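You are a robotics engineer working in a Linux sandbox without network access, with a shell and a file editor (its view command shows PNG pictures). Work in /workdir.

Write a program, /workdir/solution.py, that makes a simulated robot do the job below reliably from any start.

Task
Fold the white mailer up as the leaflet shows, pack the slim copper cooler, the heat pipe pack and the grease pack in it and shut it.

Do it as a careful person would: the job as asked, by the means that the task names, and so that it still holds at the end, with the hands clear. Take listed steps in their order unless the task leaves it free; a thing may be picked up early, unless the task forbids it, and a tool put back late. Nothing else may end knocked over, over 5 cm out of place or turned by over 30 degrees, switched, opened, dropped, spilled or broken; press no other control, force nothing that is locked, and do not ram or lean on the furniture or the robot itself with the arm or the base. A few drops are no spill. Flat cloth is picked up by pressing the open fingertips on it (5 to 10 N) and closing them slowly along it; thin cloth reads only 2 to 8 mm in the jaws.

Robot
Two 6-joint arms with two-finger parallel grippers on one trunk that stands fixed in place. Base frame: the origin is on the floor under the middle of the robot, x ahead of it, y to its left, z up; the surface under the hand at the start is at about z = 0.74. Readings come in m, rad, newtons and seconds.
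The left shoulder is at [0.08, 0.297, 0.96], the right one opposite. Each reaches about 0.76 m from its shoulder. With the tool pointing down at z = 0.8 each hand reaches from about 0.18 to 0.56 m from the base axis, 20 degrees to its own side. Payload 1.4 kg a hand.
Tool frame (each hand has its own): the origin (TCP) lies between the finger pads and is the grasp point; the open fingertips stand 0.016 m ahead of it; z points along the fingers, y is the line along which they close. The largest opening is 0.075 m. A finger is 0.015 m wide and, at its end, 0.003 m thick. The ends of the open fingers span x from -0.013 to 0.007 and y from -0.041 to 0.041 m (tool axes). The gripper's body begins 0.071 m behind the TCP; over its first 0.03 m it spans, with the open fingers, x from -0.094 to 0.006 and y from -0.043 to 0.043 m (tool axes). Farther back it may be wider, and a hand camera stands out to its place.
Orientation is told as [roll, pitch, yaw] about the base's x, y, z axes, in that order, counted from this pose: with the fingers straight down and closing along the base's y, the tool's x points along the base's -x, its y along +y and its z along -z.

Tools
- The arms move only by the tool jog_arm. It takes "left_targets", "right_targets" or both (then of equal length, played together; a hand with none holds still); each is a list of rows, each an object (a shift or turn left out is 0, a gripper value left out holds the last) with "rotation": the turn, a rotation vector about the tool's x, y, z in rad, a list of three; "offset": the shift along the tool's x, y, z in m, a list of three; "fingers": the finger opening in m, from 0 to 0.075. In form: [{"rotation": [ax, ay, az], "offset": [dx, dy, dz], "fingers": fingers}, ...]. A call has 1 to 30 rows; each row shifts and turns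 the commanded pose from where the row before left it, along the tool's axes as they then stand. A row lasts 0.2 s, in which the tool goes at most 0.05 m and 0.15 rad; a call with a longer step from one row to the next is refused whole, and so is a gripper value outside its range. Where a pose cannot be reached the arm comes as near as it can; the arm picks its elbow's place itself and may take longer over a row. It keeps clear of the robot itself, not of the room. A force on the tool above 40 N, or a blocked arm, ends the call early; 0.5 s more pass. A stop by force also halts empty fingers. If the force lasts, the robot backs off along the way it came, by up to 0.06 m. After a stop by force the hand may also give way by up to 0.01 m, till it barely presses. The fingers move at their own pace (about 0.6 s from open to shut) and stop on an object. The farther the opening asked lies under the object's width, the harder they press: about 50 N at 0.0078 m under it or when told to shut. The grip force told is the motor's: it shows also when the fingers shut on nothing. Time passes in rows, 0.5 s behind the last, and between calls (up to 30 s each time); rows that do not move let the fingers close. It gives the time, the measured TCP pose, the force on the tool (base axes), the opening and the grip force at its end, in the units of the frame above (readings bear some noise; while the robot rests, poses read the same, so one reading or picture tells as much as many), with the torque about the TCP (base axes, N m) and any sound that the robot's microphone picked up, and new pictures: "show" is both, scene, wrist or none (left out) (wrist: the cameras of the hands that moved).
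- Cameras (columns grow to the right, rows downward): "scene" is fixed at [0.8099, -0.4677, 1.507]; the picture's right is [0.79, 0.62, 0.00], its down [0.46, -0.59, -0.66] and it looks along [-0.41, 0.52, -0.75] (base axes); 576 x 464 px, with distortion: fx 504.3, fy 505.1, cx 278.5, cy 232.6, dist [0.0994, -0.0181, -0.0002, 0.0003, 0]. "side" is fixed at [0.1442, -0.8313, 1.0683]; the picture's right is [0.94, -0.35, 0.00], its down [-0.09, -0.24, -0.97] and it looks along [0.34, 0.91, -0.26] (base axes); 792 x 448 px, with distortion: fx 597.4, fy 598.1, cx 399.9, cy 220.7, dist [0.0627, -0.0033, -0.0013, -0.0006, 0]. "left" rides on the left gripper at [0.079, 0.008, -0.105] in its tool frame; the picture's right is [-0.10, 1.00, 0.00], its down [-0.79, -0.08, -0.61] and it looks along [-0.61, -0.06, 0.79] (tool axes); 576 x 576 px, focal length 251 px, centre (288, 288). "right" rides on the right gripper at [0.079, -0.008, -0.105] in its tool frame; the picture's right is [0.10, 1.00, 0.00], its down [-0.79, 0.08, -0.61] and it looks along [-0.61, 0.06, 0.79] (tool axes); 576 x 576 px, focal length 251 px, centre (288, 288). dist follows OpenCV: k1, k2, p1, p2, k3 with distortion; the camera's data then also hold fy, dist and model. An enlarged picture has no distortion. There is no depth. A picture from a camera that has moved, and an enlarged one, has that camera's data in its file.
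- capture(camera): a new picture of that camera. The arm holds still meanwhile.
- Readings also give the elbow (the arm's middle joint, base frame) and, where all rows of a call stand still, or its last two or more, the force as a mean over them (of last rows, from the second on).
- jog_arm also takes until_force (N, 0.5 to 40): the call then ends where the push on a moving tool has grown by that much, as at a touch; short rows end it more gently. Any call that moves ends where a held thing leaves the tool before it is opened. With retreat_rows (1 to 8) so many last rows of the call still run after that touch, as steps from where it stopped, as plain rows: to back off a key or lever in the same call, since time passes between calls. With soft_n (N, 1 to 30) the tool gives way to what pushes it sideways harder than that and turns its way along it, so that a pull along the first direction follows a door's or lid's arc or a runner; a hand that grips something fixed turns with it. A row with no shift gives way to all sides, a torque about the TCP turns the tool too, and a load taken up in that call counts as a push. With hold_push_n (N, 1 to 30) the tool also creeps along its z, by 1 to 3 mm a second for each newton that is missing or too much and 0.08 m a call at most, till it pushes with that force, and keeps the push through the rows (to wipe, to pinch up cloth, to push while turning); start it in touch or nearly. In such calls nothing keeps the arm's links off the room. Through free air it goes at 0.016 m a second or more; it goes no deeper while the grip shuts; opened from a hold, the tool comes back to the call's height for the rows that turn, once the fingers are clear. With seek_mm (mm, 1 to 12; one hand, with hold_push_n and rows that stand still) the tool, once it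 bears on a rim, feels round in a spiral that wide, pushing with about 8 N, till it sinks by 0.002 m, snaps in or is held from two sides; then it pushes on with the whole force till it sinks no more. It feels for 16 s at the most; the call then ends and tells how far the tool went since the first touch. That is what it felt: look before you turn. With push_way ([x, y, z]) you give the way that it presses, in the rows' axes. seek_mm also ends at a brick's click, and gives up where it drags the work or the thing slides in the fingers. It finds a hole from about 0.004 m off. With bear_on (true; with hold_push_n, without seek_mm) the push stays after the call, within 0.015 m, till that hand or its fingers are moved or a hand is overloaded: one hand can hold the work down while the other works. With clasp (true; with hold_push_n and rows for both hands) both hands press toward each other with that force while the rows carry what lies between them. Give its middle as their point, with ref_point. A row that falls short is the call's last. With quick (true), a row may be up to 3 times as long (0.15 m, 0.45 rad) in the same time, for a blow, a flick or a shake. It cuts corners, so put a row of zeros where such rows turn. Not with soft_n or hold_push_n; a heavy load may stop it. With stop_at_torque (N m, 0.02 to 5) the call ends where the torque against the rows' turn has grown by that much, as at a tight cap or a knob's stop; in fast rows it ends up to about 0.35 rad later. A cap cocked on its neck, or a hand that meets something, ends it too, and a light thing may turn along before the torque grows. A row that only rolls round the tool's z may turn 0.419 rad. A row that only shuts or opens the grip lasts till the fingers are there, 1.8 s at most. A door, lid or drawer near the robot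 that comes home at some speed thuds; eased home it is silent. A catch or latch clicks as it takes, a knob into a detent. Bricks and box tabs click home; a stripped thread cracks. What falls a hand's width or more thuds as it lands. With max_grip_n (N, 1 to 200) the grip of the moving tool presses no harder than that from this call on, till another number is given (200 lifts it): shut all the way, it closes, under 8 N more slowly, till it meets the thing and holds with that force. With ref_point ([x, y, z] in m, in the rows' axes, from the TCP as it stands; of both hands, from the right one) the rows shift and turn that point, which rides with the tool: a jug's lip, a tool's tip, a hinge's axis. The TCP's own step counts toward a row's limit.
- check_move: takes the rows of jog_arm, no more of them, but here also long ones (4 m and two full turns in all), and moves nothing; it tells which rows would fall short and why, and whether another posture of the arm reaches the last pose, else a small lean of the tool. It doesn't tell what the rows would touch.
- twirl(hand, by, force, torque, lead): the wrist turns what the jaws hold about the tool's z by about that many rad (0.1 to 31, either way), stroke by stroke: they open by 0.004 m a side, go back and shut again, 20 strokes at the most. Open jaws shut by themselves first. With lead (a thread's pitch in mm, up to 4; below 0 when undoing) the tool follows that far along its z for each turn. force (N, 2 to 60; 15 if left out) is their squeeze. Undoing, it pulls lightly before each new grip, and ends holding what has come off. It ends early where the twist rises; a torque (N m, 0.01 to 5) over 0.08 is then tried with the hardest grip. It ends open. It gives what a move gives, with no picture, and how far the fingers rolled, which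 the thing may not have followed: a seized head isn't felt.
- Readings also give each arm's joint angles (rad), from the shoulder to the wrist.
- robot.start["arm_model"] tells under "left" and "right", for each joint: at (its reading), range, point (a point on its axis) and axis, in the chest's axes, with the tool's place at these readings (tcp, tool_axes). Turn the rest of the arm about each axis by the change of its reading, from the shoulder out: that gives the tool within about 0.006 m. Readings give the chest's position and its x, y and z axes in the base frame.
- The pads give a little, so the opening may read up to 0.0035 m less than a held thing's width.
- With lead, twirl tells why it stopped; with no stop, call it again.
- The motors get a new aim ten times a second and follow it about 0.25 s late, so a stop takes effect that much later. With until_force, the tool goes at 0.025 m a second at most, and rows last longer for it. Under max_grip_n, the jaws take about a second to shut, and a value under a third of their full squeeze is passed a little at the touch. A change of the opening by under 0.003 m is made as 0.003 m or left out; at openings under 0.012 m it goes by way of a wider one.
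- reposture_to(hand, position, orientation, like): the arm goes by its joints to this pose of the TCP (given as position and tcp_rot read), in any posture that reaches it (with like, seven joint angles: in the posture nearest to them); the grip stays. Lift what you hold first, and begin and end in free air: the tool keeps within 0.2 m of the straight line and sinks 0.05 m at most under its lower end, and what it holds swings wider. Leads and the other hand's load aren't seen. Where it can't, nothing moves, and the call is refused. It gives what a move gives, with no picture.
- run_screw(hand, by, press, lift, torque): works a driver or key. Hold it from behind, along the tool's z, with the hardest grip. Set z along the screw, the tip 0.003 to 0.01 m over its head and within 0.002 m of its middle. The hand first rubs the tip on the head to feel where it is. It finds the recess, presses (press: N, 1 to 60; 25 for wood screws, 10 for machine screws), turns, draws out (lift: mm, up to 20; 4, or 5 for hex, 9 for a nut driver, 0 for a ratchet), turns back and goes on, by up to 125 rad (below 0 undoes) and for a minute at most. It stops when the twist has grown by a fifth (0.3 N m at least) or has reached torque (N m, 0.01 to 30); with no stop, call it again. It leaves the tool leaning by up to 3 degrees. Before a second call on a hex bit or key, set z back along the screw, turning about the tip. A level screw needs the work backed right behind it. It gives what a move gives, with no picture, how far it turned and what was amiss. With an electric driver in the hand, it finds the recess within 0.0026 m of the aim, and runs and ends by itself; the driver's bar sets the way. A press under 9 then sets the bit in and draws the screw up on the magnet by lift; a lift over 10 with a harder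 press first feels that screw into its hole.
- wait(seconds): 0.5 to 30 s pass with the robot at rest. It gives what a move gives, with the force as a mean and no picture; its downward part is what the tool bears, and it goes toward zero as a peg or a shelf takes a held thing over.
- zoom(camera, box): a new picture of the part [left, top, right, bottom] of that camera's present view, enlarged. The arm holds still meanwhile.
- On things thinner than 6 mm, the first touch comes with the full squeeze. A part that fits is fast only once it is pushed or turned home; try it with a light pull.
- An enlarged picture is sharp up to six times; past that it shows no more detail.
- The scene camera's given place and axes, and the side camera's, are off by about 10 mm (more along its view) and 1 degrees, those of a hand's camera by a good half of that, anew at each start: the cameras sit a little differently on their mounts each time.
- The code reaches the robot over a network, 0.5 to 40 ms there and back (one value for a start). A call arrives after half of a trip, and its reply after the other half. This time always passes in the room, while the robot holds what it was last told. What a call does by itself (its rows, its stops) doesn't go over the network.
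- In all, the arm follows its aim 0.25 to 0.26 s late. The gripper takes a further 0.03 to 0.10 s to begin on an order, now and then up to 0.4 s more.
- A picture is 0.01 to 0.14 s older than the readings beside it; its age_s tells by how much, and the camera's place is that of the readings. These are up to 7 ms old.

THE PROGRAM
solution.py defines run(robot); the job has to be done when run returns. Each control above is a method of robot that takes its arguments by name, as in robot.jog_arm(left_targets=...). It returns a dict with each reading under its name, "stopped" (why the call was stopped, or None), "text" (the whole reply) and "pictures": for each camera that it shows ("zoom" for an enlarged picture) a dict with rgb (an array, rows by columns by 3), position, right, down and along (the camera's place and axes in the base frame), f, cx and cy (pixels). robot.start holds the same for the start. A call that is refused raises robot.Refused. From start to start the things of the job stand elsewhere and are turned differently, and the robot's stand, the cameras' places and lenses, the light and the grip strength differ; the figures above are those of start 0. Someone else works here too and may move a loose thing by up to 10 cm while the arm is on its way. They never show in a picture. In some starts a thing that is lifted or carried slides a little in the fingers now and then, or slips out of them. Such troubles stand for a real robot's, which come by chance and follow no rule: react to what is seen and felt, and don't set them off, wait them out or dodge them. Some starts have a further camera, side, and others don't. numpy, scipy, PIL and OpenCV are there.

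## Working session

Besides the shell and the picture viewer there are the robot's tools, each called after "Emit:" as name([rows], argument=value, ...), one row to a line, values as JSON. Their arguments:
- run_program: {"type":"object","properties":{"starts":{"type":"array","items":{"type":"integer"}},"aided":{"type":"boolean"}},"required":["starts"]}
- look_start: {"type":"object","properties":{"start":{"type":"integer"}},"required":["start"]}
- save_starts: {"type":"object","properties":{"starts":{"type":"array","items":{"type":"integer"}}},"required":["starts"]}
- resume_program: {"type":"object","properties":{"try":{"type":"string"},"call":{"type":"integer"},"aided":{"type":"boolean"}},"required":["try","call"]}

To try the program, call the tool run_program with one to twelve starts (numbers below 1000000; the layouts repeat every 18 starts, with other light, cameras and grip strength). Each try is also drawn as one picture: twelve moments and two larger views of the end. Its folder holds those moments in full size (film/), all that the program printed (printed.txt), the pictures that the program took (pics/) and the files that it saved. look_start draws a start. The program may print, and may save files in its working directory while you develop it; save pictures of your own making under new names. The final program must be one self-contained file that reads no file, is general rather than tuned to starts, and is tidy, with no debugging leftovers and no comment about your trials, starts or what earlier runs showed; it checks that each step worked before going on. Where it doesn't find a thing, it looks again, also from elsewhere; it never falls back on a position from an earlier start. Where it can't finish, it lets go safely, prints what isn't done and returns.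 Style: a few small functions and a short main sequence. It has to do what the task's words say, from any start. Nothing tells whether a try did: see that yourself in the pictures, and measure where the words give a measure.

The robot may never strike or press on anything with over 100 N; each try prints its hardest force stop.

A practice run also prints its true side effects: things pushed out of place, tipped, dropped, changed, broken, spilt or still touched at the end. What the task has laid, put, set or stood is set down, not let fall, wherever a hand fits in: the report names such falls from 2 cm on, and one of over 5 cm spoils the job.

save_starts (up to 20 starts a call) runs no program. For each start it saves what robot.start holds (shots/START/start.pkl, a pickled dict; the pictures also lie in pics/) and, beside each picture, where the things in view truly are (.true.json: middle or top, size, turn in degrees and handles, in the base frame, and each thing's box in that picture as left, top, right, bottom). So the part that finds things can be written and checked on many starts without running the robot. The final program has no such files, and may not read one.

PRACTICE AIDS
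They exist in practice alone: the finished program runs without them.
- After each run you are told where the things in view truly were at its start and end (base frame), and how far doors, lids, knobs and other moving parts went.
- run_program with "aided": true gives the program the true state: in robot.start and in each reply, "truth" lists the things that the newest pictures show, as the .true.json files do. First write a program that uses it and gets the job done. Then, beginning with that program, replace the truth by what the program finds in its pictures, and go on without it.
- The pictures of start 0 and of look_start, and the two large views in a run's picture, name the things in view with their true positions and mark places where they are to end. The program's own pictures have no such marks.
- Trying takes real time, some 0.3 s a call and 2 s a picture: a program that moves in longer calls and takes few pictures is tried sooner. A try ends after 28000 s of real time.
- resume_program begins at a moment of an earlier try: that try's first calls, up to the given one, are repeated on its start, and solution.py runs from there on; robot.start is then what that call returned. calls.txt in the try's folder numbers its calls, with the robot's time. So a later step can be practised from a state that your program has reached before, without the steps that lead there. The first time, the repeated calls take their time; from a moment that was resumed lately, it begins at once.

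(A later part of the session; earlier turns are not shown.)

```bash
cd /workdir; python3 -c "
import json,pickle
for s in range(18):
    T={}
    for c in ['scene','left','right','side']:
        try:
            for t in json.load(open(f'shots/{s}/pics/000_{c}.true.json'))['things']: T[t['name']]=t
        except Exception as e: pass
    d=pickle.load(open(f'shots/{s}/start.pkl','rb'))
    print(s, list(d['pictures']) if 'pictures' in d else [k for k in d if k in('scene','left','right','side')], d['left_position'], d['right_position'], d['chest position'], d['scene']['position'] if 'scene' in d else None)
    for n,t in T.items():
        if s==0 or 'moves' not in t:
            t.pop('box',None); print('   ',t)
"
```

```text
0 ['scene', 'right', 'left', 'side'] [0.3482, 0.2529, 0.9501] [0.2684, -0.0635, 1.0091] [0.0001, -0.0, 0.9601] None
    {'name': 'white mailer', 'centre': [0.306, 0.029, 0.741], 'size': [0.186, 0.113, 0.003], 'yaw': -98.0, 'tilt': 0, 'foot_top_z': [0.74, 0.743]}
    {'name': 'slim copper cooler', 'centre': [0.273, 0.392, 0.748], 'size': [0.08, 0.05, 0.016], 'yaw': -38.0, 'tilt': 0, 'foot_top_z': [0.74, 0.756]}
    {'name': 'white mailer inside', 'top': [0.31, 0.028, 0.743], 'size': [0.142, 0.086], 'yaw': -98.0}
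    {'name': 'heat pipe pack', 'centre': [0.433, -0.296, 0.748], 'size': [0.12, 0.036, 0.016], 'yaw': 123.0, 'tilt': 0, 'foot_top_z': [0.74, 0.756]}
    {'name': 'grease pack', 'centre': [0.486, 0.25, 0.748], 'size': [0.1, 0.028, 0.016], 'yaw': -15.0, 'tilt': 0, 'foot_top_z': [0.74, 0.756]}
    {'name': 'white mailer left inner wall', 'centre': [0.335, 0.228, 0.741], 'handles': [[0.339, 0.254, 0.741]], 'moves': 'turns', 'axis': [0.99, -0.15, 0.0], 'pivot': [0.331, 0.195, 0.741], 'now': 0.0, 'shut_open': [90.0, 0.0]}
    {'name': 'white mailer left wall top', 'centre': [0.33, 0.192, 0.741], 'moves': 'turns', 'axis': [0.99, -0.15, 0.0], 'pivot': [0.33, 0.188, 0.741], 'now': 0.0, 'shut_open': [90.0, 0.0]}
    {'name': 'white mailer left outer wall', 'centre': [0.325, 0.155, 0.741], 'moves': 'turns', 'axis': [0.99, -0.15, 0.0], 'pivot': [0.32, 0.121, 0.741], 'now': -0.0, 'shut_open': [90.0, 0.0]}
    {'name': 'white mailer left back ear', 'centre': [0.411, 0.129, 0.741], 'handles': [[0.41, 0.149, 0.741]], 'moves': 'turns', 'axis': [0.99, -0.15, 0.0], 'pivot': [0.409, 0.104, 0.741], 'now': 0.0, 'shut_open': [90.0, 0.0]}
    {'name': 'white mailer left front ear', 'centre': [0.235, 0.156, 0.741], 'handles': [[0.241, 0.174, 0.741]], 'moves': 'turns', 'axis': [0.99, -0.15, 0.0], 'pivot': [0.229, 0.131, 0.741], 'now': -0.0, 'shut_open': [90.0, 0.0]}
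    {'name': 'white mailer right outer wall', 'centre': [0.287, -0.097, 0.741], 'moves': 'turns', 'axis': [-0.99, 0.15, 0.0], 'pivot': [0.292, -0.064, 0.741], 'now': -0.0, 'shut_open': [90.0, 0.0]}
    {'name': 'white mailer right front ear', 'centre': [0.201, -0.072, 0.741], 'handles': [[0.202, -0.092, 0.741]], 'moves': 'turns', 'axis': [-0.99, 0.15, 0.0], 'pivot': [0.203, -0.047, 0.741], 'now': -0.0, 'shut_open': [90.0, 0.0]}
    {'name': 'white mailer right wall top', 'centre': [0.282, -0.134, 0.741], 'moves': 'turns', 'axis': [-0.99, 0.15, 0.0], 'pivot': [0.282, -0.131, 0.741], 'now': 0.0, 'shut_open': [90.0, 0.0]}
    {'name': 'white mailer right inner wall', 'centre': [0.277, -0.171, 0.741], 'handles': [[0.273, -0.196, 0.741]], 'moves': 'turns', 'axis': [-0.99, 0.15, 0.0], 'pivot': [0.281, -0.138, 0.741], 'now': 0.0, 'shut_open': [90.0, 0.0]}
    {'name': 'white mailer right back ear', 'centre': [0.377, -0.098, 0.741], 'handles': [[0.371, -0.117, 0.741]], 'moves': 'turns', 'axis': [-0.99, 0.15, 0.0], 'pivot': [0.383, -0.074, 0.741], 'now': 0.0, 'shut_open': [90.0, 0.0]}
    {'name': 'white mailer front wall', 'centre': [0.217, 0.042, 0.741], 'moves': 'turns', 'axis': [0.15, 0.99, 0.0], 'pivot': [0.25, 0.037, 0.741], 'now': 0.0, 'shut_open': [90.0, 0.0]}
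1 ['scene', 'right', 'left', 'side'] [0.361, 0.3253, 0.9497] [0.2703, -0.0533, 0.9493] [0.0001, 0.0, 0.96] None
    {'name': 'white mailer', 'centre': [0.445, 0.072, 0.741], 'size': [0.186, 0.113, 0.003], 'yaw': -66.0, 'tilt': 0, 'foot_top_z': [0.74, 0.743]}
    {'name': 'slim copper cooler', 'centre': [0.456, 0.494, 0.748], 'size': [0.08, 0.05, 0.016], 'yaw': 56.0, 'tilt': 0, 'foot_top_z': [0.74, 0.756]}
    {'name': 'white mailer inside', 'top': [0.449, 0.073, 0.743], 'size': [0.142, 0.086], 'yaw': -66.0}
    {'name': 'heat pipe pack', 'centre': [0.628, -0.268, 0.748], 'size': [0.12, 0.036, 0.016], 'yaw': 1.0, 'tilt': 0, 'foot_top_z': [0.74, 0.756]}
    {'name': 'grease pack', 'centre': [0.463, 0.38, 0.748], 'size': [0.1, 0.028, 0.016], 'yaw': 34.0, 'tilt': 0, 'foot_top_z': [0.74, 0.756]}
2 ['scene', 'right', 'left', 'side'] [0.2967, 0.3041, 0.9491] [0.2694, -0.0222, 0.9519] [-0.0001, -0.0, 0.9601] None
    {'name': 'white mailer', 'centre': [0.361, 0.12, 0.741], 'size': [0.186, 0.113, 0.003], 'yaw': -117.0, 'tilt': 0, 'foot_top_z': [0.74, 0.743]}
    {'name': 'slim copper cooler', 'centre': [0.249, 0.358, 0.748], 'size': [0.08, 0.05, 0.016], 'yaw': -173.0, 'tilt': 0, 'foot_top_z': [0.74, 0.756]}
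    {'name': 'white mailer inside', 'top': [0.365, 0.118, 0.743], 'size': [0.142, 0.086], 'yaw': -117.0}
    {'name': 'heat pipe pack', 'centre': [0.463, -0.206, 0.748], 'size': [0.12, 0.036, 0.016], 'yaw': -147.0, 'tilt': 0, 'foot_top_z': [0.74, 0.756]}
    {'name': 'grease pack', 'centre': [0.441, 0.445, 0.748], 'size': [0.1, 0.028, 0.016], 'yaw': -70.0, 'tilt': 0, 'foot_top_z': [0.74, 0.756]}
3 ['scene', 'right', 'left', 'side'] [0.2978, 0.1493, 1.0071] [0.3175, -0.0988, 0.9499] [-0.0001, 0.0, 0.9599] None
    {'name': 'white mailer', 'centre': [0.456, -0.01, 0.741], 'size': [0.186, 0.113, 0.003], 'yaw': -116.0, 'tilt': 0, 'foot_top_z': [0.74, 0.743]}
    {'name': 'slim copper cooler', 'centre': [0.63, 0.434, 0.748], 'size': [0.08, 0.05, 0.016], 'yaw': 148.0, 'tilt': 0, 'foot_top_z': [0.74, 0.756]}
    {'name': 'white mailer inside', 'top': [0.46, -0.012, 0.743], 'size': [0.142, 0.086], 'yaw': -116.0}
    {'name': 'heat pipe pack', 'centre': [0.641, -0.262, 0.748], 'size': [0.12, 0.036, 0.016], 'yaw': -97.0, 'tilt': 0, 'foot_top_z': [0.74, 0.756]}
    {'name': 'grease pack', 'centre': [0.441, 0.235, 0.748], 'size': [0.1, 0.028, 0.016], 'yaw': -49.0, 'tilt': 0, 'foot_top_z': [0.74, 0.756]}
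4 ['scene', 'right', 'left', 'side'] [0.3003, 0.5534, 0.954] [0.3129, -0.1095, 0.9508] [0.0, -0.0001, 0.9599] None
    {'name': 'white mailer', 'centre': [0.359, 0.013, 0.741], 'size': [0.186, 0.113, 0.003], 'yaw': -90.0, 'tilt': 0, 'foot_top_z': [0.74, 0.743]}
    {'name': 'slim copper cooler', 'centre': [0.464, 0.322, 0.748], 'size': [0.08, 0.05, 0.016], 'yaw': 128.0, 'tilt': 0, 'foot_top_z': [0.74, 0.756]}
    {'name': 'white mailer inside', 'top': [0.363, 0.013, 0.743], 'size': [0.142, 0.086], 'yaw': -90.0}
    {'name': 'heat pipe pack', 'centre': [0.448, -0.297, 0.748], 'size': [0.12, 0.036, 0.016], 'yaw': -32.0, 'tilt': 0, 'foot_top_z': [0.74, 0.756]}
    {'name': 'grease pack', 'centre': [0.633, 0.233, 0.748], 'size': [0.1, 0.028, 0.016], 'yaw': -173.0, 'tilt': 0, 'foot_top_z': [0.74, 0.756]}
5 ['scene', 'right', 'left', 'side'] [0.3018, 0.2563, 0.9912] [0.2693, -0.0222, 0.9515] [0.0, 0.0001, 0.9599] None
    {'name': 'white mailer', 'centre': [0.392, 0.032, 0.741], 'size': [0.186, 0.113, 0.003], 'yaw': -93.0, 'tilt': 0, 'foot_top_z': [0.74, 0.743]}
    {'name': 'slim copper cooler', 'centre': [0.448, 0.376, 0.748], 'size': [0.08, 0.05, 0.016], 'yaw': 29.0, 'tilt': 0, 'foot_top_z': [0.74, 0.756]}
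    {'name': 'white mailer inside', 'top': [0.396, 0.032, 0.743], 'size': [0.142, 0.086], 'yaw': -93.0}
    {'name': 'heat pipe pack', 'centre': [0.497, -0.26, 0.748], 'size': [0.12, 0.036, 0.016], 'yaw': 36.0, 'tilt': 0, 'foot_top_z': [0.74, 0.756]}
    {'name': 'grease pack', 'centre': [0.65, 0.385, 0.748], 'size': [0.1, 0.028, 0.016], 'yaw': -63.0, 'tilt': 0, 'foot_top_z': [0.74, 0.756]}
6 ['scene', 'right', 'left', 'side'] [0.3558, 0.1724, 0.9502] [0.3213, -0.0946, 0.9503] [-0.0001, 0.0001, 0.96] None
    {'name': 'white mailer', 'centre': [0.31, -0.023, 0.741], 'size': [0.186, 0.113, 0.003], 'yaw': -90.0, 'tilt': 0, 'foot_top_z': [0.74, 0.743]}
    {'name': 'slim copper cooler', 'centre': [0.554, 0.188, 0.748], 'size': [0.08, 0.05, 0.016], 'yaw': -9.0, 'tilt': 0, 'foot_top_z': [0.74, 0.756]}
    {'name': 'white mailer inside', 'top': [0.314, -0.023, 0.743], 'size': [0.142, 0.086], 'yaw': -90.0}
    {'name': 'heat pipe pack', 'centre': [0.398, -0.367, 0.748], 'size': [0.12, 0.036, 0.016], 'yaw': 46.0, 'tilt': 0, 'foot_top_z': [0.74, 0.756]}
    {'name': 'grease pack', 'centre': [0.473, 0.328, 0.748], 'size': [0.1, 0.028, 0.016], 'yaw': 173.0, 'tilt': 0, 'foot_top_z': [0.74, 0.756]}
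7 ['scene', 'right', 'left', 'side'] [0.3159, 0.1104, 0.9913] [0.3119, -0.1235, 0.9727] [-0.0001, 0.0001, 0.9599] None
    {'name': 'white mailer', 'centre': [0.42, -0.009, 0.741], 'size': [0.186, 0.113, 0.003], 'yaw': -144.0, 'tilt': 0, 'foot_top_z': [0.74, 0.743]}
    {'name': 'slim copper cooler', 'centre': [0.383, 0.181, 0.748], 'size': [0.08, 0.05, 0.016], 'yaw': 0.0, 'tilt': 0, 'foot_top_z': [0.74, 0.756]}
    {'name': 'white mailer inside', 'top': [0.423, -0.012, 0.743], 'size': [0.142, 0.086], 'yaw': -144.0}
    {'name': 'heat pipe pack', 'centre': [0.46, -0.437, 0.748], 'size': [0.12, 0.036, 0.016], 'yaw': -154.0, 'tilt': 0, 'foot_top_z': [0.74, 0.756]}
    {'name': 'grease pack', 'centre': [0.464, 0.262, 0.748], 'size': [0.1, 0.028, 0.016], 'yaw': -36.0, 'tilt': 0, 'foot_top_z': [0.74, 0.756]}
8 ['scene', 'right', 'left', 'side'] [0.3438, 0.5023, 0.9509] [0.3033, -0.1376, 1.0027] [0.0, 0.0001, 0.9601] None
    {'name': 'white mailer', 'centre': [0.442, -0.104, 0.741], 'size': [0.186, 0.113, 0.003], 'yaw': -73.0, 'tilt': 0, 'foot_top_z': [0.74, 0.743]}
    {'name': 'slim copper cooler', 'centre': [0.593, 0.163, 0.748], 'size': [0.08, 0.05, 0.016], 'yaw': 162.0, 'tilt': 0, 'foot_top_z': [0.74, 0.756]}
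    {'name': 'white mailer inside', 'top': [0.446, -0.103, 0.743], 'size': [0.142, 0.086], 'yaw': -73.0}
    {'name': 'heat pipe pack', 'centre': [0.656, -0.367, 0.748], 'size': [0.12, 0.036, 0.016], 'yaw': -22.0, 'tilt': 0, 'foot_top_z': [0.74, 0.756]}
    {'name': 'grease pack', 'centre': [0.594, 0.268, 0.748], 'size': [0.1, 0.028, 0.016], 'yaw': -129.0, 'tilt': 0, 'foot_top_z': [0.74, 0.756]}
9 ['scene', 'right', 'left', 'side'] [0.3338, 0.3947, 0.9835] [0.2701, -0.0062, 0.9777] [0.0, 0.0002, 0.9601] None
    {'name': 'white mailer', 'centre': [0.435, 0.132, 0.741], 'size': [0.186, 0.113, 0.003], 'yaw': 150.0, 'tilt': 0, 'foot_top_z': [0.74, 0.743]}
    {'name': 'slim copper cooler', 'centre': [0.475, 0.448, 0.748], 'size': [0.08, 0.05, 0.016], 'yaw': -98.0, 'tilt': 0, 'foot_top_z': [0.74, 0.756]}
    {'name': 'white mailer inside', 'top': [0.433, 0.128, 0.743], 'size': [0.142, 0.086], 'yaw': 150.0}
    {'name': 'heat pipe pack', 'centre': [0.307, -0.225, 0.748], 'size': [0.12, 0.036, 0.016], 'yaw': 76.0, 'tilt': 0, 'foot_top_z': [0.74, 0.756]}
    {'name': 'grease pack', 'centre': [0.294, 0.363, 0.748], 'size': [0.1, 0.028, 0.016], 'yaw': 178.0, 'tilt': 0, 'foot_top_z': [0.74, 0.756]}
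10 ['scene', 'right', 'left', 'side'] [0.3315, 0.2192, 0.9846] [0.2699, -0.0472, 0.9507] [-0.0002, -0.0002, 0.96] None
    {'name': 'white mailer', 'centre': [0.441, 0.051, 0.741], 'size': [0.186, 0.113, 0.003], 'yaw': -139.0, 'tilt': 0, 'foot_top_z': [0.74, 0.743]}
    {'name': 'slim copper cooler', 'centre': [0.525, 0.319, 0.748], 'size': [0.08, 0.05, 0.016], 'yaw': 169.0, 'tilt': 0, 'foot_top_z': [0.74, 0.756]}
    {'name': 'white mailer inside', 'top': [0.443, 0.048, 0.743], 'size': [0.142, 0.086], 'yaw': -139.0}
    {'name': 'heat pipe pack', 'centre': [0.5, -0.34, 0.748], 'size': [0.12, 0.036, 0.016], 'yaw': -53.0, 'tilt': 0, 'foot_top_z': [0.74, 0.756]}
    {'name': 'grease pack', 'centre': [0.369, 0.236, 0.748], 'size': [0.1, 0.028, 0.016], 'yaw': 60.0, 'tilt': 0, 'foot_top_z': [0.74, 0.756]}
11 ['scene', 'right', 'left', 'side'] [0.3225, 0.234, 0.9505] [0.2732, -0.0231, 0.9517] [0.0, -0.0001, 0.96] None
    {'name': 'white mailer', 'centre': [0.394, 0.074, 0.741], 'size': [0.186, 0.113, 0.003], 'yaw': 95.0, 'tilt': 0, 'foot_top_z': [0.74, 0.743]}
    {'name': 'slim copper cooler', 'centre': [0.273, 0.38, 0.748], 'size': [0.08, 0.05, 0.016], 'yaw': -28.0, 'tilt': 0, 'foot_top_z': [0.74, 0.756]}
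    {'name': 'white mailer inside', 'top': [0.39, 0.074, 0.743], 'size': [0.142, 0.086], 'yaw': 95.0}
    {'name': 'heat pipe pack', 'centre': [0.391, -0.262, 0.748], 'size': [0.12, 0.036, 0.016], 'yaw': 59.0, 'tilt': 0, 'foot_top_z': [0.74, 0.756]}
    {'name': 'grease pack', 'centre': [0.455, 0.414, 0.748], 'size': [0.1, 0.028, 0.016], 'yaw': 38.0, 'tilt': 0, 'foot_top_z': [0.74, 0.756]}
12 ['scene', 'right', 'left', 'side'] [0.3127, 0.1153, 0.9519] [0.3127, -0.1143, 0.9518] [-0.0001, 0.0002, 0.96] None
    {'name': 'white mailer', 'centre': [0.473, -0.092, 0.741], 'size': [0.186, 0.113, 0.003], 'yaw': 5.0, 'tilt': 0, 'foot_top_z': [0.74, 0.743]}
    {'name': 'slim copper cooler', 'centre': [0.35, 0.232, 0.748], 'size': [0.08, 0.05, 0.016], 'yaw': 120.0, 'tilt': 0, 'foot_top_z': [0.74, 0.756]}
    {'name': 'white mailer inside', 'top': [0.473, -0.088, 0.743], 'size': [0.142, 0.086], 'yaw': 5.0}
    {'name': 'heat pipe pack', 'centre': [0.487, -0.336, 0.748], 'size': [0.12, 0.036, 0.016], 'yaw': 19.0, 'tilt': 0, 'foot_top_z': [0.74, 0.756]}
    {'name': 'grease pack', 'centre': [0.586, 0.291, 0.748], 'size': [0.1, 0.028, 0.016], 'yaw': -166.0, 'tilt': 0, 'foot_top_z': [0.74, 0.756]}
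13 ['scene', 'right', 'left', 'side'] [0.3279, 0.5189, 0.9502] [0.3446, -0.1933, 0.9497] [-0.0, 0.0, 0.9601] None
    {'name': 'white mailer', 'centre': [0.37, -0.059, 0.741], 'size': [0.186, 0.113, 0.003], 'yaw': -86.0, 'tilt': 0, 'foot_top_z': [0.74, 0.743]}
    {'name': 'slim copper cooler', 'centre': [0.502, 0.341, 0.748], 'size': [0.08, 0.05, 0.016], 'yaw': -69.0, 'tilt': 0, 'foot_top_z': [0.74, 0.756]}
    {'name': 'white mailer inside', 'top': [0.374, -0.059, 0.743], 'size': [0.142, 0.086], 'yaw': -86.0}
    {'name': 'heat pipe pack', 'centre': [0.608, -0.358, 0.748], 'size': [0.12, 0.036, 0.016], 'yaw': -146.0, 'tilt': 0, 'foot_top_z': [0.74, 0.756]}
    {'name': 'grease pack', 'centre': [0.648, 0.148, 0.748], 'size': [0.1, 0.028, 0.016], 'yaw': -78.0, 'tilt': 0, 'foot_top_z': [0.74, 0.756]}
14 ['scene', 'right', 'left', 'side'] [0.2757, 0.5739, 0.9519] [0.2724, -0.0447, 0.9494] [0.0, -0.0001, 0.96] None
    {'name': 'white mailer', 'centre': [0.329, 0.082, 0.741], 'size': [0.186, 0.113, 0.003], 'yaw': -99.0, 'tilt': 0, 'foot_top_z': [0.74, 0.743]}
    {'name': 'slim copper cooler', 'centre': [0.627, 0.226, 0.748], 'size': [0.08, 0.05, 0.016], 'yaw': 80.0, 'tilt': 0, 'foot_top_z': [0.74, 0.756]}
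    {'name': 'white mailer inside', 'top': [0.333, 0.082, 0.743], 'size': [0.142, 0.086], 'yaw': -99.0}
    {'name': 'heat pipe pack', 'centre': [0.615, -0.246, 0.748], 'size': [0.12, 0.036, 0.016], 'yaw': 95.0, 'tilt': 0, 'foot_top_z': [0.74, 0.756]}
    {'name': 'grease pack', 'centre': [0.481, 0.334, 0.748], 'size': [0.1, 0.028, 0.016], 'yaw': -166.0, 'tilt': 0, 'foot_top_z': [0.74, 0.756]}
15 ['scene', 'right', 'left', 'side'] [0.3623, 0.1573, 0.9508] [0.309, -0.1244, 0.9511] [-0.0001, 0.0003, 0.96] None
    {'name': 'white mailer', 'centre': [0.406, -0.028, 0.741], 'size': [0.186, 0.113, 0.003], 'yaw': -108.0, 'tilt': 0, 'foot_top_z': [0.74, 0.743]}
    {'name': 'slim copper cooler', 'centre': [0.375, 0.226, 0.748], 'size': [0.08, 0.05, 0.016], 'yaw': -90.0, 'tilt': 0, 'foot_top_z': [0.74, 0.756]}
    {'name': 'white mailer inside', 'top': [0.41, -0.029, 0.743], 'size': [0.142, 0.086], 'yaw': -108.0}
    {'name': 'heat pipe pack', 'centre': [0.506, -0.347, 0.748], 'size': [0.12, 0.036, 0.016], 'yaw': -95.0, 'tilt': 0, 'foot_top_z': [0.74, 0.756]}
    {'name': 'grease pack', 'centre': [0.544, 0.212, 0.748], 'size': [0.1, 0.028, 0.016], 'yaw': -64.0, 'tilt': 0, 'foot_top_z': [0.74, 0.756]}
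16 ['scene', 'right', 'left', 'side'] [0.242, 0.484, 1.012] [0.3245, -0.0819, 0.9501] [-0.0001, -0.0, 0.96] None
    {'name': 'white mailer', 'centre': [0.364, 0.011, 0.741], 'size': [0.186, 0.113, 0.003], 'yaw': -128.0, 'tilt': 0, 'foot_top_z': [0.74, 0.743]}
    {'name': 'slim copper cooler', 'centre': [0.664, 0.292, 0.748], 'size': [0.08, 0.05, 0.016], 'yaw': -171.0, 'tilt': 0, 'foot_top_z': [0.74, 0.756]}
    {'name': 'white mailer inside', 'top': [0.367, 0.008, 0.743], 'size': [0.142, 0.086], 'yaw': -128.0}
    {'name': 'heat pipe pack', 'centre': [0.586, -0.291, 0.748], 'size': [0.12, 0.036, 0.016], 'yaw': -27.0, 'tilt': 0, 'foot_top_z': [0.74, 0.756]}
    {'name': 'grease pack', 'centre': [0.48, 0.293, 0.748], 'size': [0.1, 0.028, 0.016], 'yaw': -176.0, 'tilt': 0, 'foot_top_z': [0.74, 0.756]}
17 ['scene', 'right', 'left', 'side'] [0.2687, 0.0575, 0.9513] [0.3514, -0.2457, 0.9513] [-0.0, -0.0001, 0.96] None
    {'name': 'white mailer', 'centre': [0.329, -0.156, 0.741], 'size': [0.186, 0.113, 0.003], 'yaw': -36.0, 'tilt': 0, 'foot_top_z': [0.74, 0.743]}
    {'name': 'slim copper cooler', 'centre': [0.306, 0.162, 0.748], 'size': [0.08, 0.05, 0.016], 'yaw': -31.0, 'tilt': 0, 'foot_top_z': [0.74, 0.756]}
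    {'name': 'white mailer inside', 'top': [0.331, -0.153, 0.743], 'size': [0.142, 0.086], 'yaw': -36.0}
    {'name': 'heat pipe pack', 'centre': [0.315, -0.38, 0.748], 'size': [0.12, 0.036, 0.016], 'yaw': 13.0, 'tilt': 0, 'foot_top_z': [0.74, 0.756]}
    {'name': 'grease pack', 'centre': [0.549, 0.224, 0.748], 'size': [0.1, 0.028, 0.016], 'yaw': 176.0, 'tilt': 0, 'foot_top_z': [0.74, 0.756]}
```

```bash
cd /workdir; python3 -c "
from PIL import Image
ims=[Image.open(f'shots/{s}/pics/000_scene.png').convert('RGB') for s in range(18)]
print([i.size for i in ims])
for k in range(2):
    W=Image.new('RGB',(576*3,464*3))
    for j in range(9):
        W.paste(ims[k*9+j].resize((576,464)),((j%3)*576,(j//3)*464))
    W.save(f'pics/scenes{k}.png')
"
```

```text
[(576, 464), (576, 464), (576, 464), (576, 464), (576, 464), (576, 464), (576, 464), (576, 464), (576, 464), (576, 464), (576, 464), (576, 464), (576, 464), (576, 464), (576, 464), (576, 464), (576, 464), (576, 464)]
```

View /workdir/pics/scenes0.png

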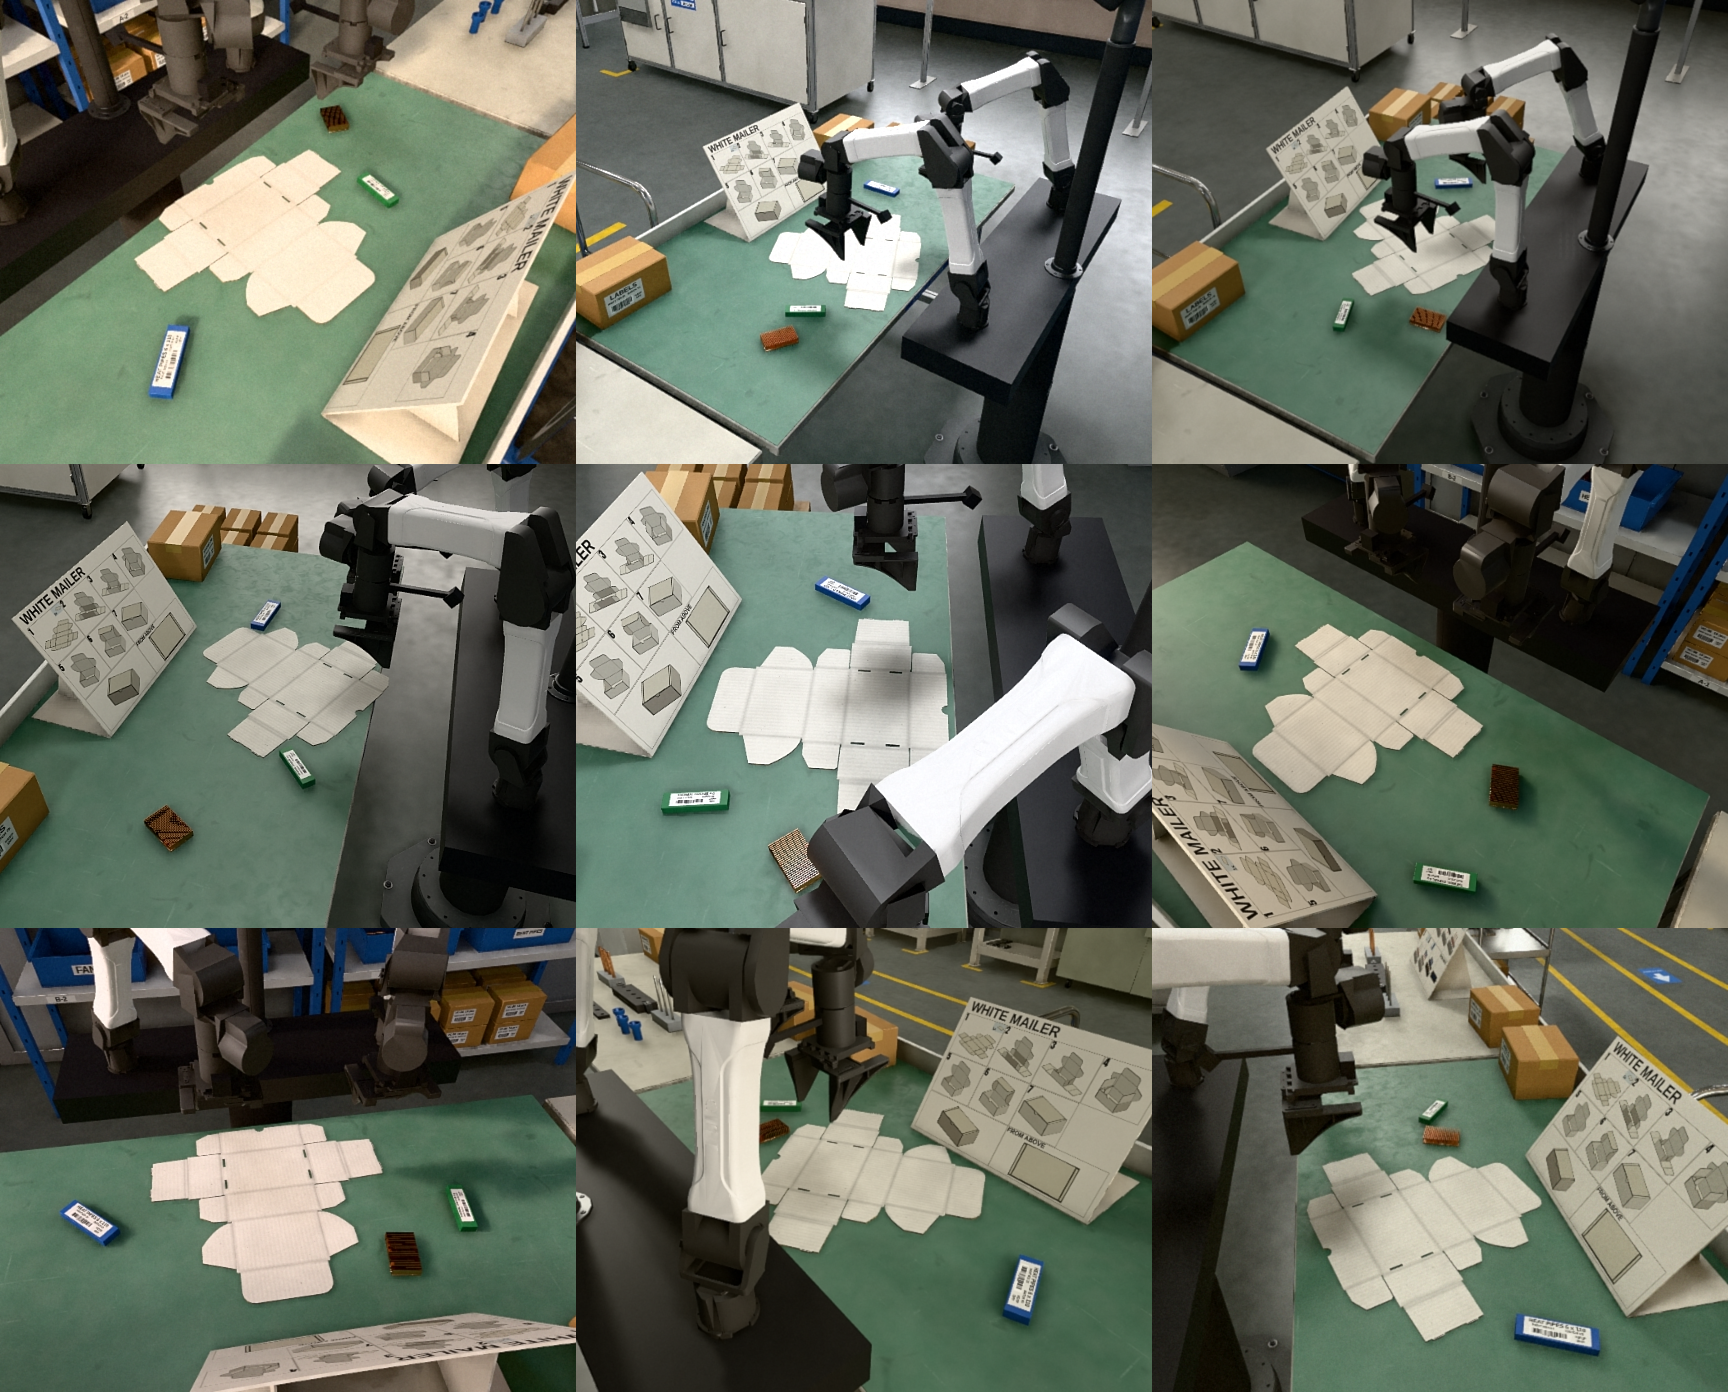

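View /workdir/pics/scenes1.png

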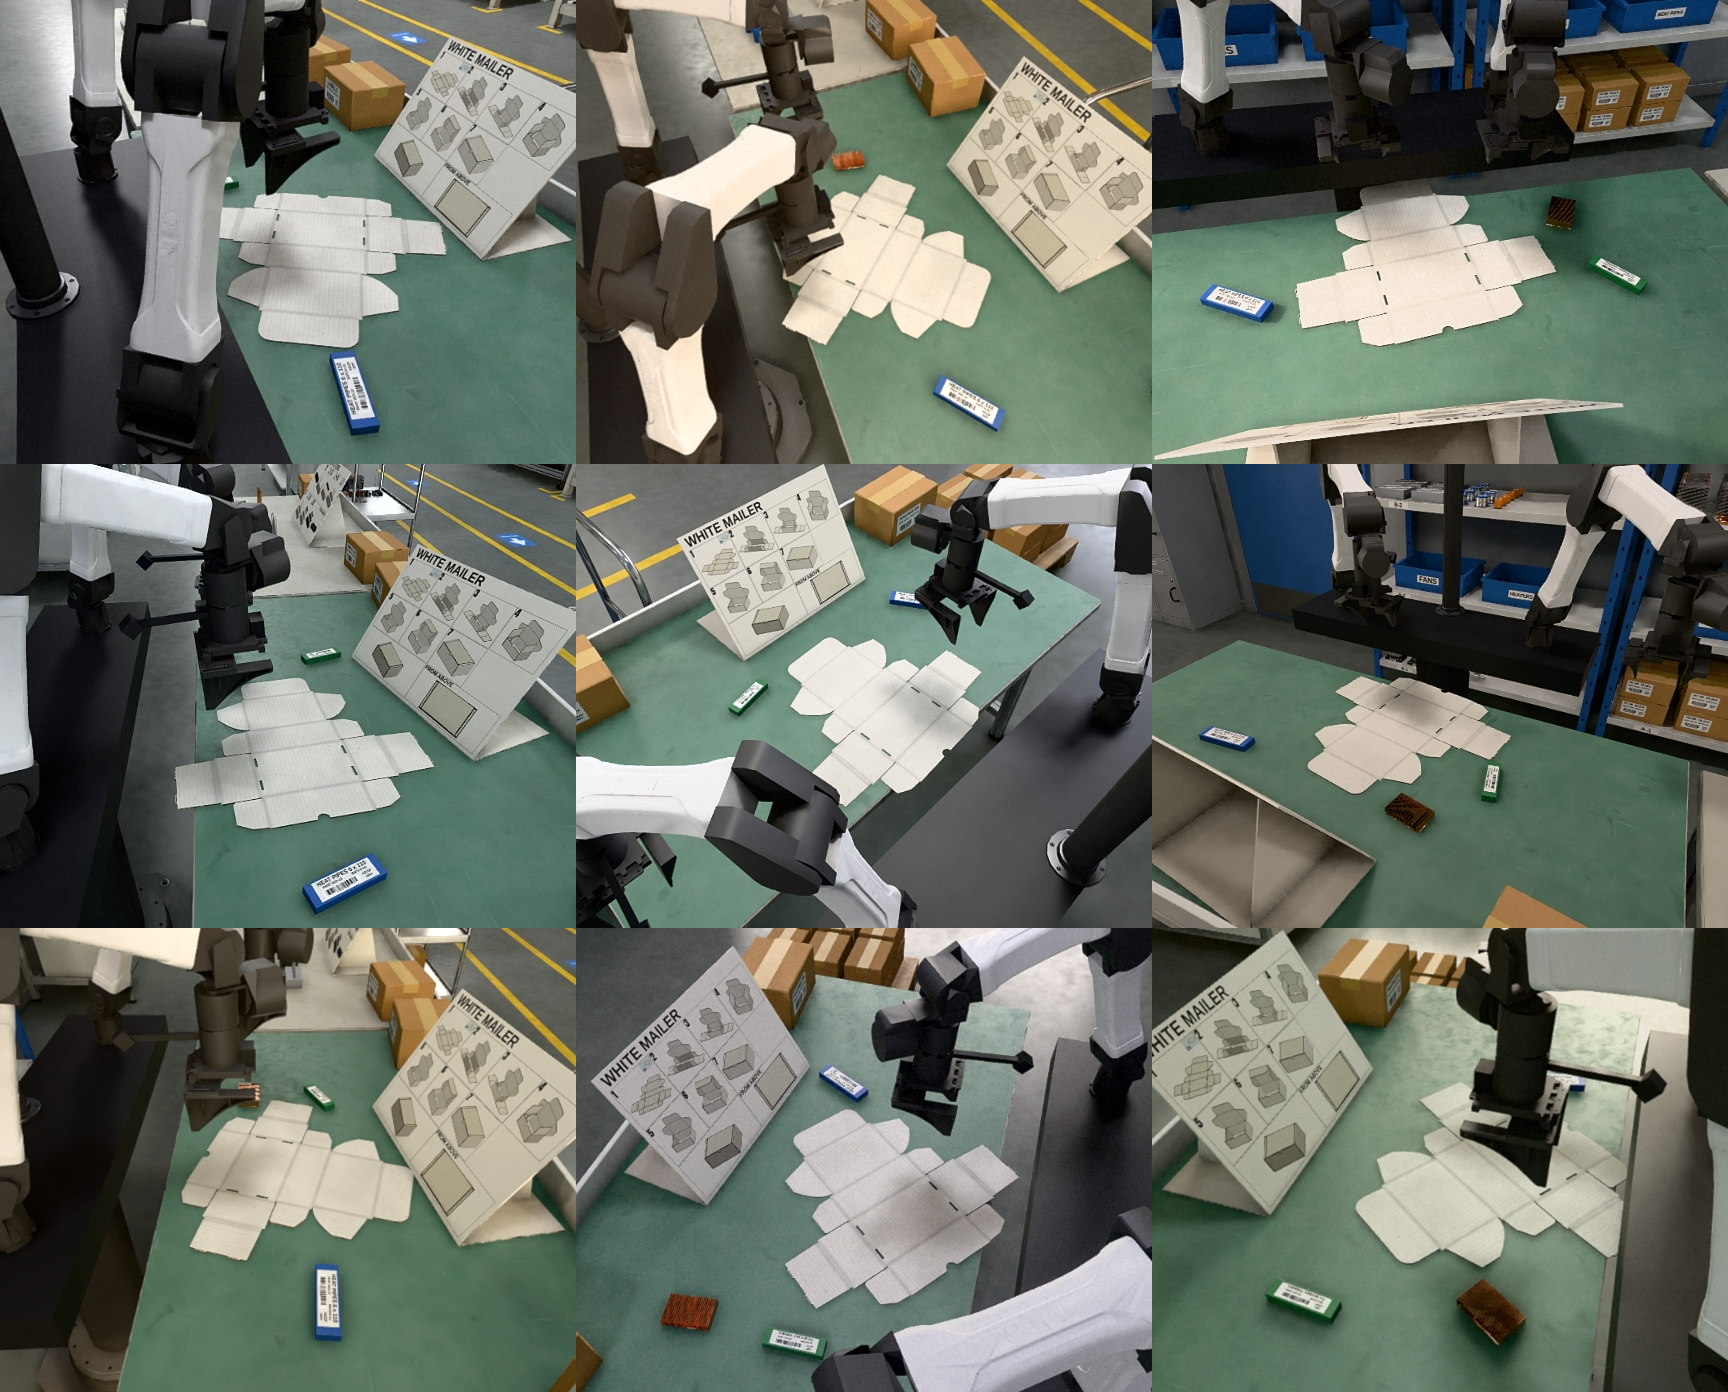

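```bash
cd /workdir; cat > solution.py <<'EOF'
import numpy as np, pickle, os
from PIL import Image
def run(robot):
    print(os.getcwd(), os.listdir('.'))
    print([m for m in dir(robot) if not m.startswith('_')])
    for t in robot.start.get('truth',[]): print(t)
    def z(cam, box, name):
        r = robot.zoom(camera=cam, box=box)
        p = r['pictures']['zoom']
        Image.fromarray(p['rgb']).save(name+'.png')
        print(name, p['rgb'].shape, {k:v for k,v in p.items() if k!='rgb'}, r['text'])
    z('scene',[335,65,576,300],'leaf')
    z('scene',[360,80,480,180],'leaf_a')
    z('scene',[460,95,576,200],'leaf_b')
    z('scene',[345,130,500,240],'leaf_c')
    z('scene',[180,170,420,340],'blank')
EOF
```

```text
(no output)
```

Emit:
run_program(starts=[7], aided=true)

```text
start 7: the program ran to its end; ended at 1 s after 5 calls; force stops 0; side effects: none; picture: runs/002_start7/film.png
truly, at the start (base frame, m): white mailer middle [0.42, -0.009, 0.741], turned -144.0 degrees; slim copper cooler middle [0.383, 0.181, 0.748], turned 0.0 degrees; white mailer inside top [0.423, -0.012, 0.743], turned -144.0 degrees; heat pipe pack middle [0.46, -0.437, 0.748], turned -154.0 degrees; grease pack middle [0.464, 0.262, 0.748], turned -36.0 degrees; white mailer right wall top middle [0.287, -0.106, 0.741], turned to 0.0 degrees (shut 90.0, open 0.0); white mailer right outer wall middle [0.317, -0.084, 0.741], turned to -0.0 degrees (shut 90.0, open 0.0); white mailer right inner wall middle [0.257, -0.127, 0.741], turned to 0.0 degrees (shut 90.0, open 0.0); white mailer right back ear middle [0.379, -0.149, 0.741], turned to 0.0 degrees (shut 90.0, open 0.0); white mailer front wall middle [0.367, 0.064, 0.741], turned to 0.0 degrees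 (shut 90.0, open 0.0); white mailer right front ear middle [0.275, -0.004, 0.741], turned to -0.0 degrees (shut 90.0, open 0.0); white mailer right lid wing middle [0.438, -0.217, 0.741], turned to 0.0 degrees (shut 90.0, open 0.0); white mailer back wall middle [0.473, -0.083, 0.741], turned to -0.0 degrees (shut 90.0, open 0.0); white mailer left front ear middle [0.461, 0.131, 0.741], turned to -0.0 degrees (shut 90.0, open 0.0); white mailer lid middle [0.525, -0.155, 0.741], turned to -0.0 degrees (shut 90.0, open 0.0); white mailer left outer wall middle [0.524, 0.066, 0.741], turned to -0.0 degrees (shut 90.0, open 0.0)
truly, at the end (base frame, m): white mailer middle [0.42, -0.009, 0.741], turned -144.0 degrees; slim copper cooler middle [0.383, 0.181, 0.748], turned 0.0 degrees; white mailer inside top [0.423, -0.012, 0.743], turned -144.0 degrees; heat pipe pack middle [0.46, -0.437, 0.748], turned -154.0 degrees; grease pack middle [0.464, 0.262, 0.748], turned -36.0 degrees; white mailer right wall top middle [0.287, -0.106, 0.741], turned to 0.0 degrees (shut 90.0, open 0.0); white mailer right outer wall middle [0.317, -0.084, 0.741], turned to -0.0 degrees (shut 90.0, open 0.0); white mailer right inner wall middle [0.257, -0.127, 0.741], turned to 0.0 degrees (shut 90.0, open 0.0); white mailer right back ear middle [0.379, -0.149, 0.741], turned to 0.0 degrees (shut 90.0, open 0.0); white mailer front wall middle [0.367, 0.064, 0.741], turned to 0.0 degrees (shut 90.0, open 0.0); white mailer right front ear middle [0.275, -0.004, 0.741], turned to -0.0 degrees (shut 90.0, open 0.0); white mailer right lid wing middle [0.438, -0.217, 0.741], turned to 0.0 degrees (shut 90.0, open 0.0); white mailer back wall middle [0.473, -0.083, 0.741], turned to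 -0.0 degrees (shut 90.0, open 0.0); white mailer left front ear middle [0.461, 0.131, 0.741], turned to -0.0 degrees (shut 90.0, open 0.0); white mailer lid middle [0.525, -0.155, 0.741], turned to -0.0 degrees (shut 90.0, open 0.0); white mailer left outer wall middle [0.524, 0.066, 0.741], turned to -0.0 degrees (shut 90.0, open 0.0)
truly, parts that move: white mailer right wall top turns from 90 (shut) to 0 (open) degrees: 0 at the start, 0 to 0 on the way, 0 at the end; white mailer right outer wall turns from 90 (shut) to 0 (open) degrees: -0 at the start, -0 to -0 on the way, -0 at the end; white mailer right inner wall turns from 90 (shut) to 0 (open) degrees: 0 at the start, 0 to 0 on the way, 0 at the end; white mailer right back ear turns from 90 (shut) to 0 (open) degrees: 0 at the start, 0 to 0 on the way, 0 at the end; white mailer front wall turns from 90 (shut) to 0 (open) degrees: 0 at the start, 0 to 0 on the way, 0 at the end; white mailer right front ear turns from 90 (shut) to 0 (open) degrees: -0 at the start, -0 to -0 on the way, -0 at the end; white mailer right lid wing turns from 90 (shut) to 0 (open) degrees: 0 at the start, 0 to 0 on the way, 0 at the end; white mailer back wall turns from 90 (shut) to 0 (open) degrees: -0 at the start, -0 to -0 on the way, -0 at the end
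', 'centre': [0.438, -0.217, 0.741], 'handles': [[0.424, -0.241, 0.741]], 'moves': 'turns', 'axis': [-0.59, 0.81, 0.0], 'pivot': [0.458, -0.201, 0.741], 'now': 0.0, 'shut_open': [90.0, 0.0]}
{'name': 'white mailer back wall', 'centre': [0.473, -0.083, 0.741], 'moves': 'turns', 'axis': [-0.81, -0.59, 0.0], 'pivot': [0.453, -0.055, 0.741], 'now': -0.0, 'shut_open': [90.0, 0.0]}
{'name': 'white mailer left front ear', 'centre': [0.461, 0.131, 0.741], 'handles': [[0.479, 0.139, 0.741]], 'moves': 'turns', 'axis': [0.59, -0.81, 0.0], 'pivot': [0.44, 0.117, 0.741], 'now': -0.0, 'shut_open': [90.0, 0.0]}
{'name': 'white mailer lid', 'centre': [0.525, -0.155, 0.741], 'moves': 'turns', 'axis': [-0.81, -0.59, 0.0], 'pivot': [0.493, -0.11, 0.741], 'now': -0.0, 'shut_open': [90.0, 0.0]}
{'name': 'white mailer left outer wall', 'centre': [0.524, 0.066, 0.741], 'moves': 'turns', 'axis': [0.59, -0.81, 0.0], 'pivot': [0.496, 0.046, 0.741], 'now': -0.0, 'shut_open': [90.0, 0.0]}
leaf (461, 576, 3) {'position': array([-0.062 , -0.7014,  1.3364]), 'right': array([ 0.7907, -0.6122,  0.    ]), 'down': array([-0.3528, -0.4558, -0.8172]), 'along': array([ 0.5003,  0.6462, -0.5764]), 'f': 1018.1, 'cx': -1.5, 'cy': 327.7, 'age_s': 0.097} 1.98 times; it has an f, cx and cy of its own
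leaf_a (461, 576, 3) {'position': array([-0.062 , -0.7014,  1.3364]), 'right': array([ 0.7907, -0.6122,  0.    ]), 'down': array([-0.3528, -0.4558, -0.8172]), 'along': array([ 0.5003,  0.6462, -0.5764]), 'f': 2391.7, 'cx': -361.5, 'cy': 701.5, 'age_s': 0.103} 4.66 times; it has an f, cx and cy of its own
leaf_b (461, 576, 3) {'position': array([-0.062 , -0.7014,  1.3364]), 'right': array([ 0.7907, -0.6122,  0.    ]), 'down': array([-0.3528, -0.4558, -0.8172]), 'along': array([ 0.5003,  0.6462, -0.5764]), 'f': 2290.6, 'cx': -723.1, 'cy': 601.4, 'age_s': 0.043} 4.46 times; it has an f, cx and cy of its own
leaf_c (461, 576, 3) {'position': array([-0.062 , -0.7014,  1.3364]), 'right': array([ 0.7907, -0.6122,  0.    ]), 'down': array([-0.3528, -0.4558, -0.8172]), 'along': array([ 0.5003,  0.6462, -0.5764]), 'f': 1952.1, 'cx': -251.4, 'cy': 409.9, 'age_s': 0.049} 3.80 times; it has an f, cx and cy of its own
blank (461, 576, 3) {'position': array([-0.062 , -0.7014,  1.3364]), 'right': array([ 0.7907, -0.6122,  0.    ]), 'down': array([-0.3528, -0.4558, -0.8172]), 'along': array([ 0.5003,  0.6462, -0.5764]), 'f': 1240.2, 'cx': 236.9, 'cy': 176.8, 'age_s': 0.066} 2.41 times; it has an f, cx and cy of its own
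```

```bash
cd /workdir; ls -R runs/002_start7 | head -50; head -c 1500 runs/002_start7/printed.txt; cd runs/002_start7; python3 -c "
from PIL import Image
import glob
fs=['leaf','leaf_a','leaf_b','leaf_c']
W=Image.new('RGB',(576*2*3//2,461*2*3//2))
for j,f in enumerate(fs):
    p=glob.glob('**/'+f+'.png',recursive=True)[0]
    W.paste(Image.open(p).resize((864,691),Image.LANCZOS),((j%2)*864,(j//2)*691))
W.save('/workdir/pics/leaf.png')
"
```

```text
runs/002_start7:
blank.png
calls.txt
film
film.png
leaf.png
leaf_a.png
leaf_b.png
leaf_c.png
pics
printed.txt
solution.py

runs/002_start7/film:
00_0s.png
01_0s.png
02_0s.png
03_0s.png
04_0s.png
05_0s.png
06_1s.png
07_1s.png
08_1s.png
09_1s.png
10_1s.png
11_1s.png

runs/002_start7/pics:
000_left.json
000_left.png
000_right.json
000_right.png
000_scene.json
000_scene.png
000_side.json
000_side.png
001_zoom.json
001_zoom.png
002_zoom.json
002_zoom.png
003_zoom.json
003_zoom.png
004_zoom.json
004_zoom.png
005_zoom.json
005_zoom.png
/workdir/runs/002_start7 ['.link', 'solution.py', 'printed.txt', 'pics']
['Refused', 'start']
{'name': 'white mailer', 'centre': [0.42, -0.009, 0.741], 'size': [0.186, 0.113, 0.003], 'yaw': -144.0, 'tilt': 0, 'foot_top_z': [0.74, 0.743]}
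{'name': 'slim copper cooler', 'centre': [0.383, 0.181, 0.748], 'size': [0.08, 0.05, 0.016], 'yaw': 0.0, 'tilt': 0, 'foot_top_z': [0.74, 0.756]}
{'name': 'white mailer inside', 'top': [0.423, -0.012, 0.743], 'size': [0.142, 0.086], 'yaw': -144.0}
{'name': 'heat pipe pack', 'centre': [0.46, -0.437, 0.748], 'size': [0.12, 0.036, 0.016], 'yaw': -154.0, 'tilt': 0, 'foot_top_z': [0.74, 0.756]}
{'name': 'grease pack', 'centre': [0.464, 0.262, 0.748], 'size': [0.1, 0.028, 0.016], 'yaw': -36.0, 'tilt': 0, 'foot_top_z': [0.74, 0.756]}
{'name': 'white mailer right wall top', 'centre': [0.287, -0.106, 0.741], 'moves': 'turns', 'axis': [-0.59, 0.81, 0.0], 'pivot': [0.29, -0.104, 0.741], 'now': 0.0, 'shut_open': [90.0, 0.0]}
{'name': 'white mailer right outer wall', 'centre': [0.317, -0.084, 0.741], 'moves': 'turns', 'axis': [-0.59, 0.81, 0.0], 'pivot': [0.345, -0.064, 0.741], 'now': -0.0, 'shut_open': [90.0, 0.0]}
{'name': 'white mailer right inner wall', 'centre': [0.257, -0.127, 0.741], 'handles': [[0.236, -0.142, 0.741]], 'moves': 'turns', 'axis': [-0.59, 0.81, 0.0], 'pivot': [0.284, -0.108, 0.741], 'now': 0.0, 'shut_open': [90.0, 0.0]}
{'name': 'white mailer right back ear', 'centre': [0.379, -0.149, 0.741], 'handles': [[0.361, -0.157, 0.741]], 'move
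```

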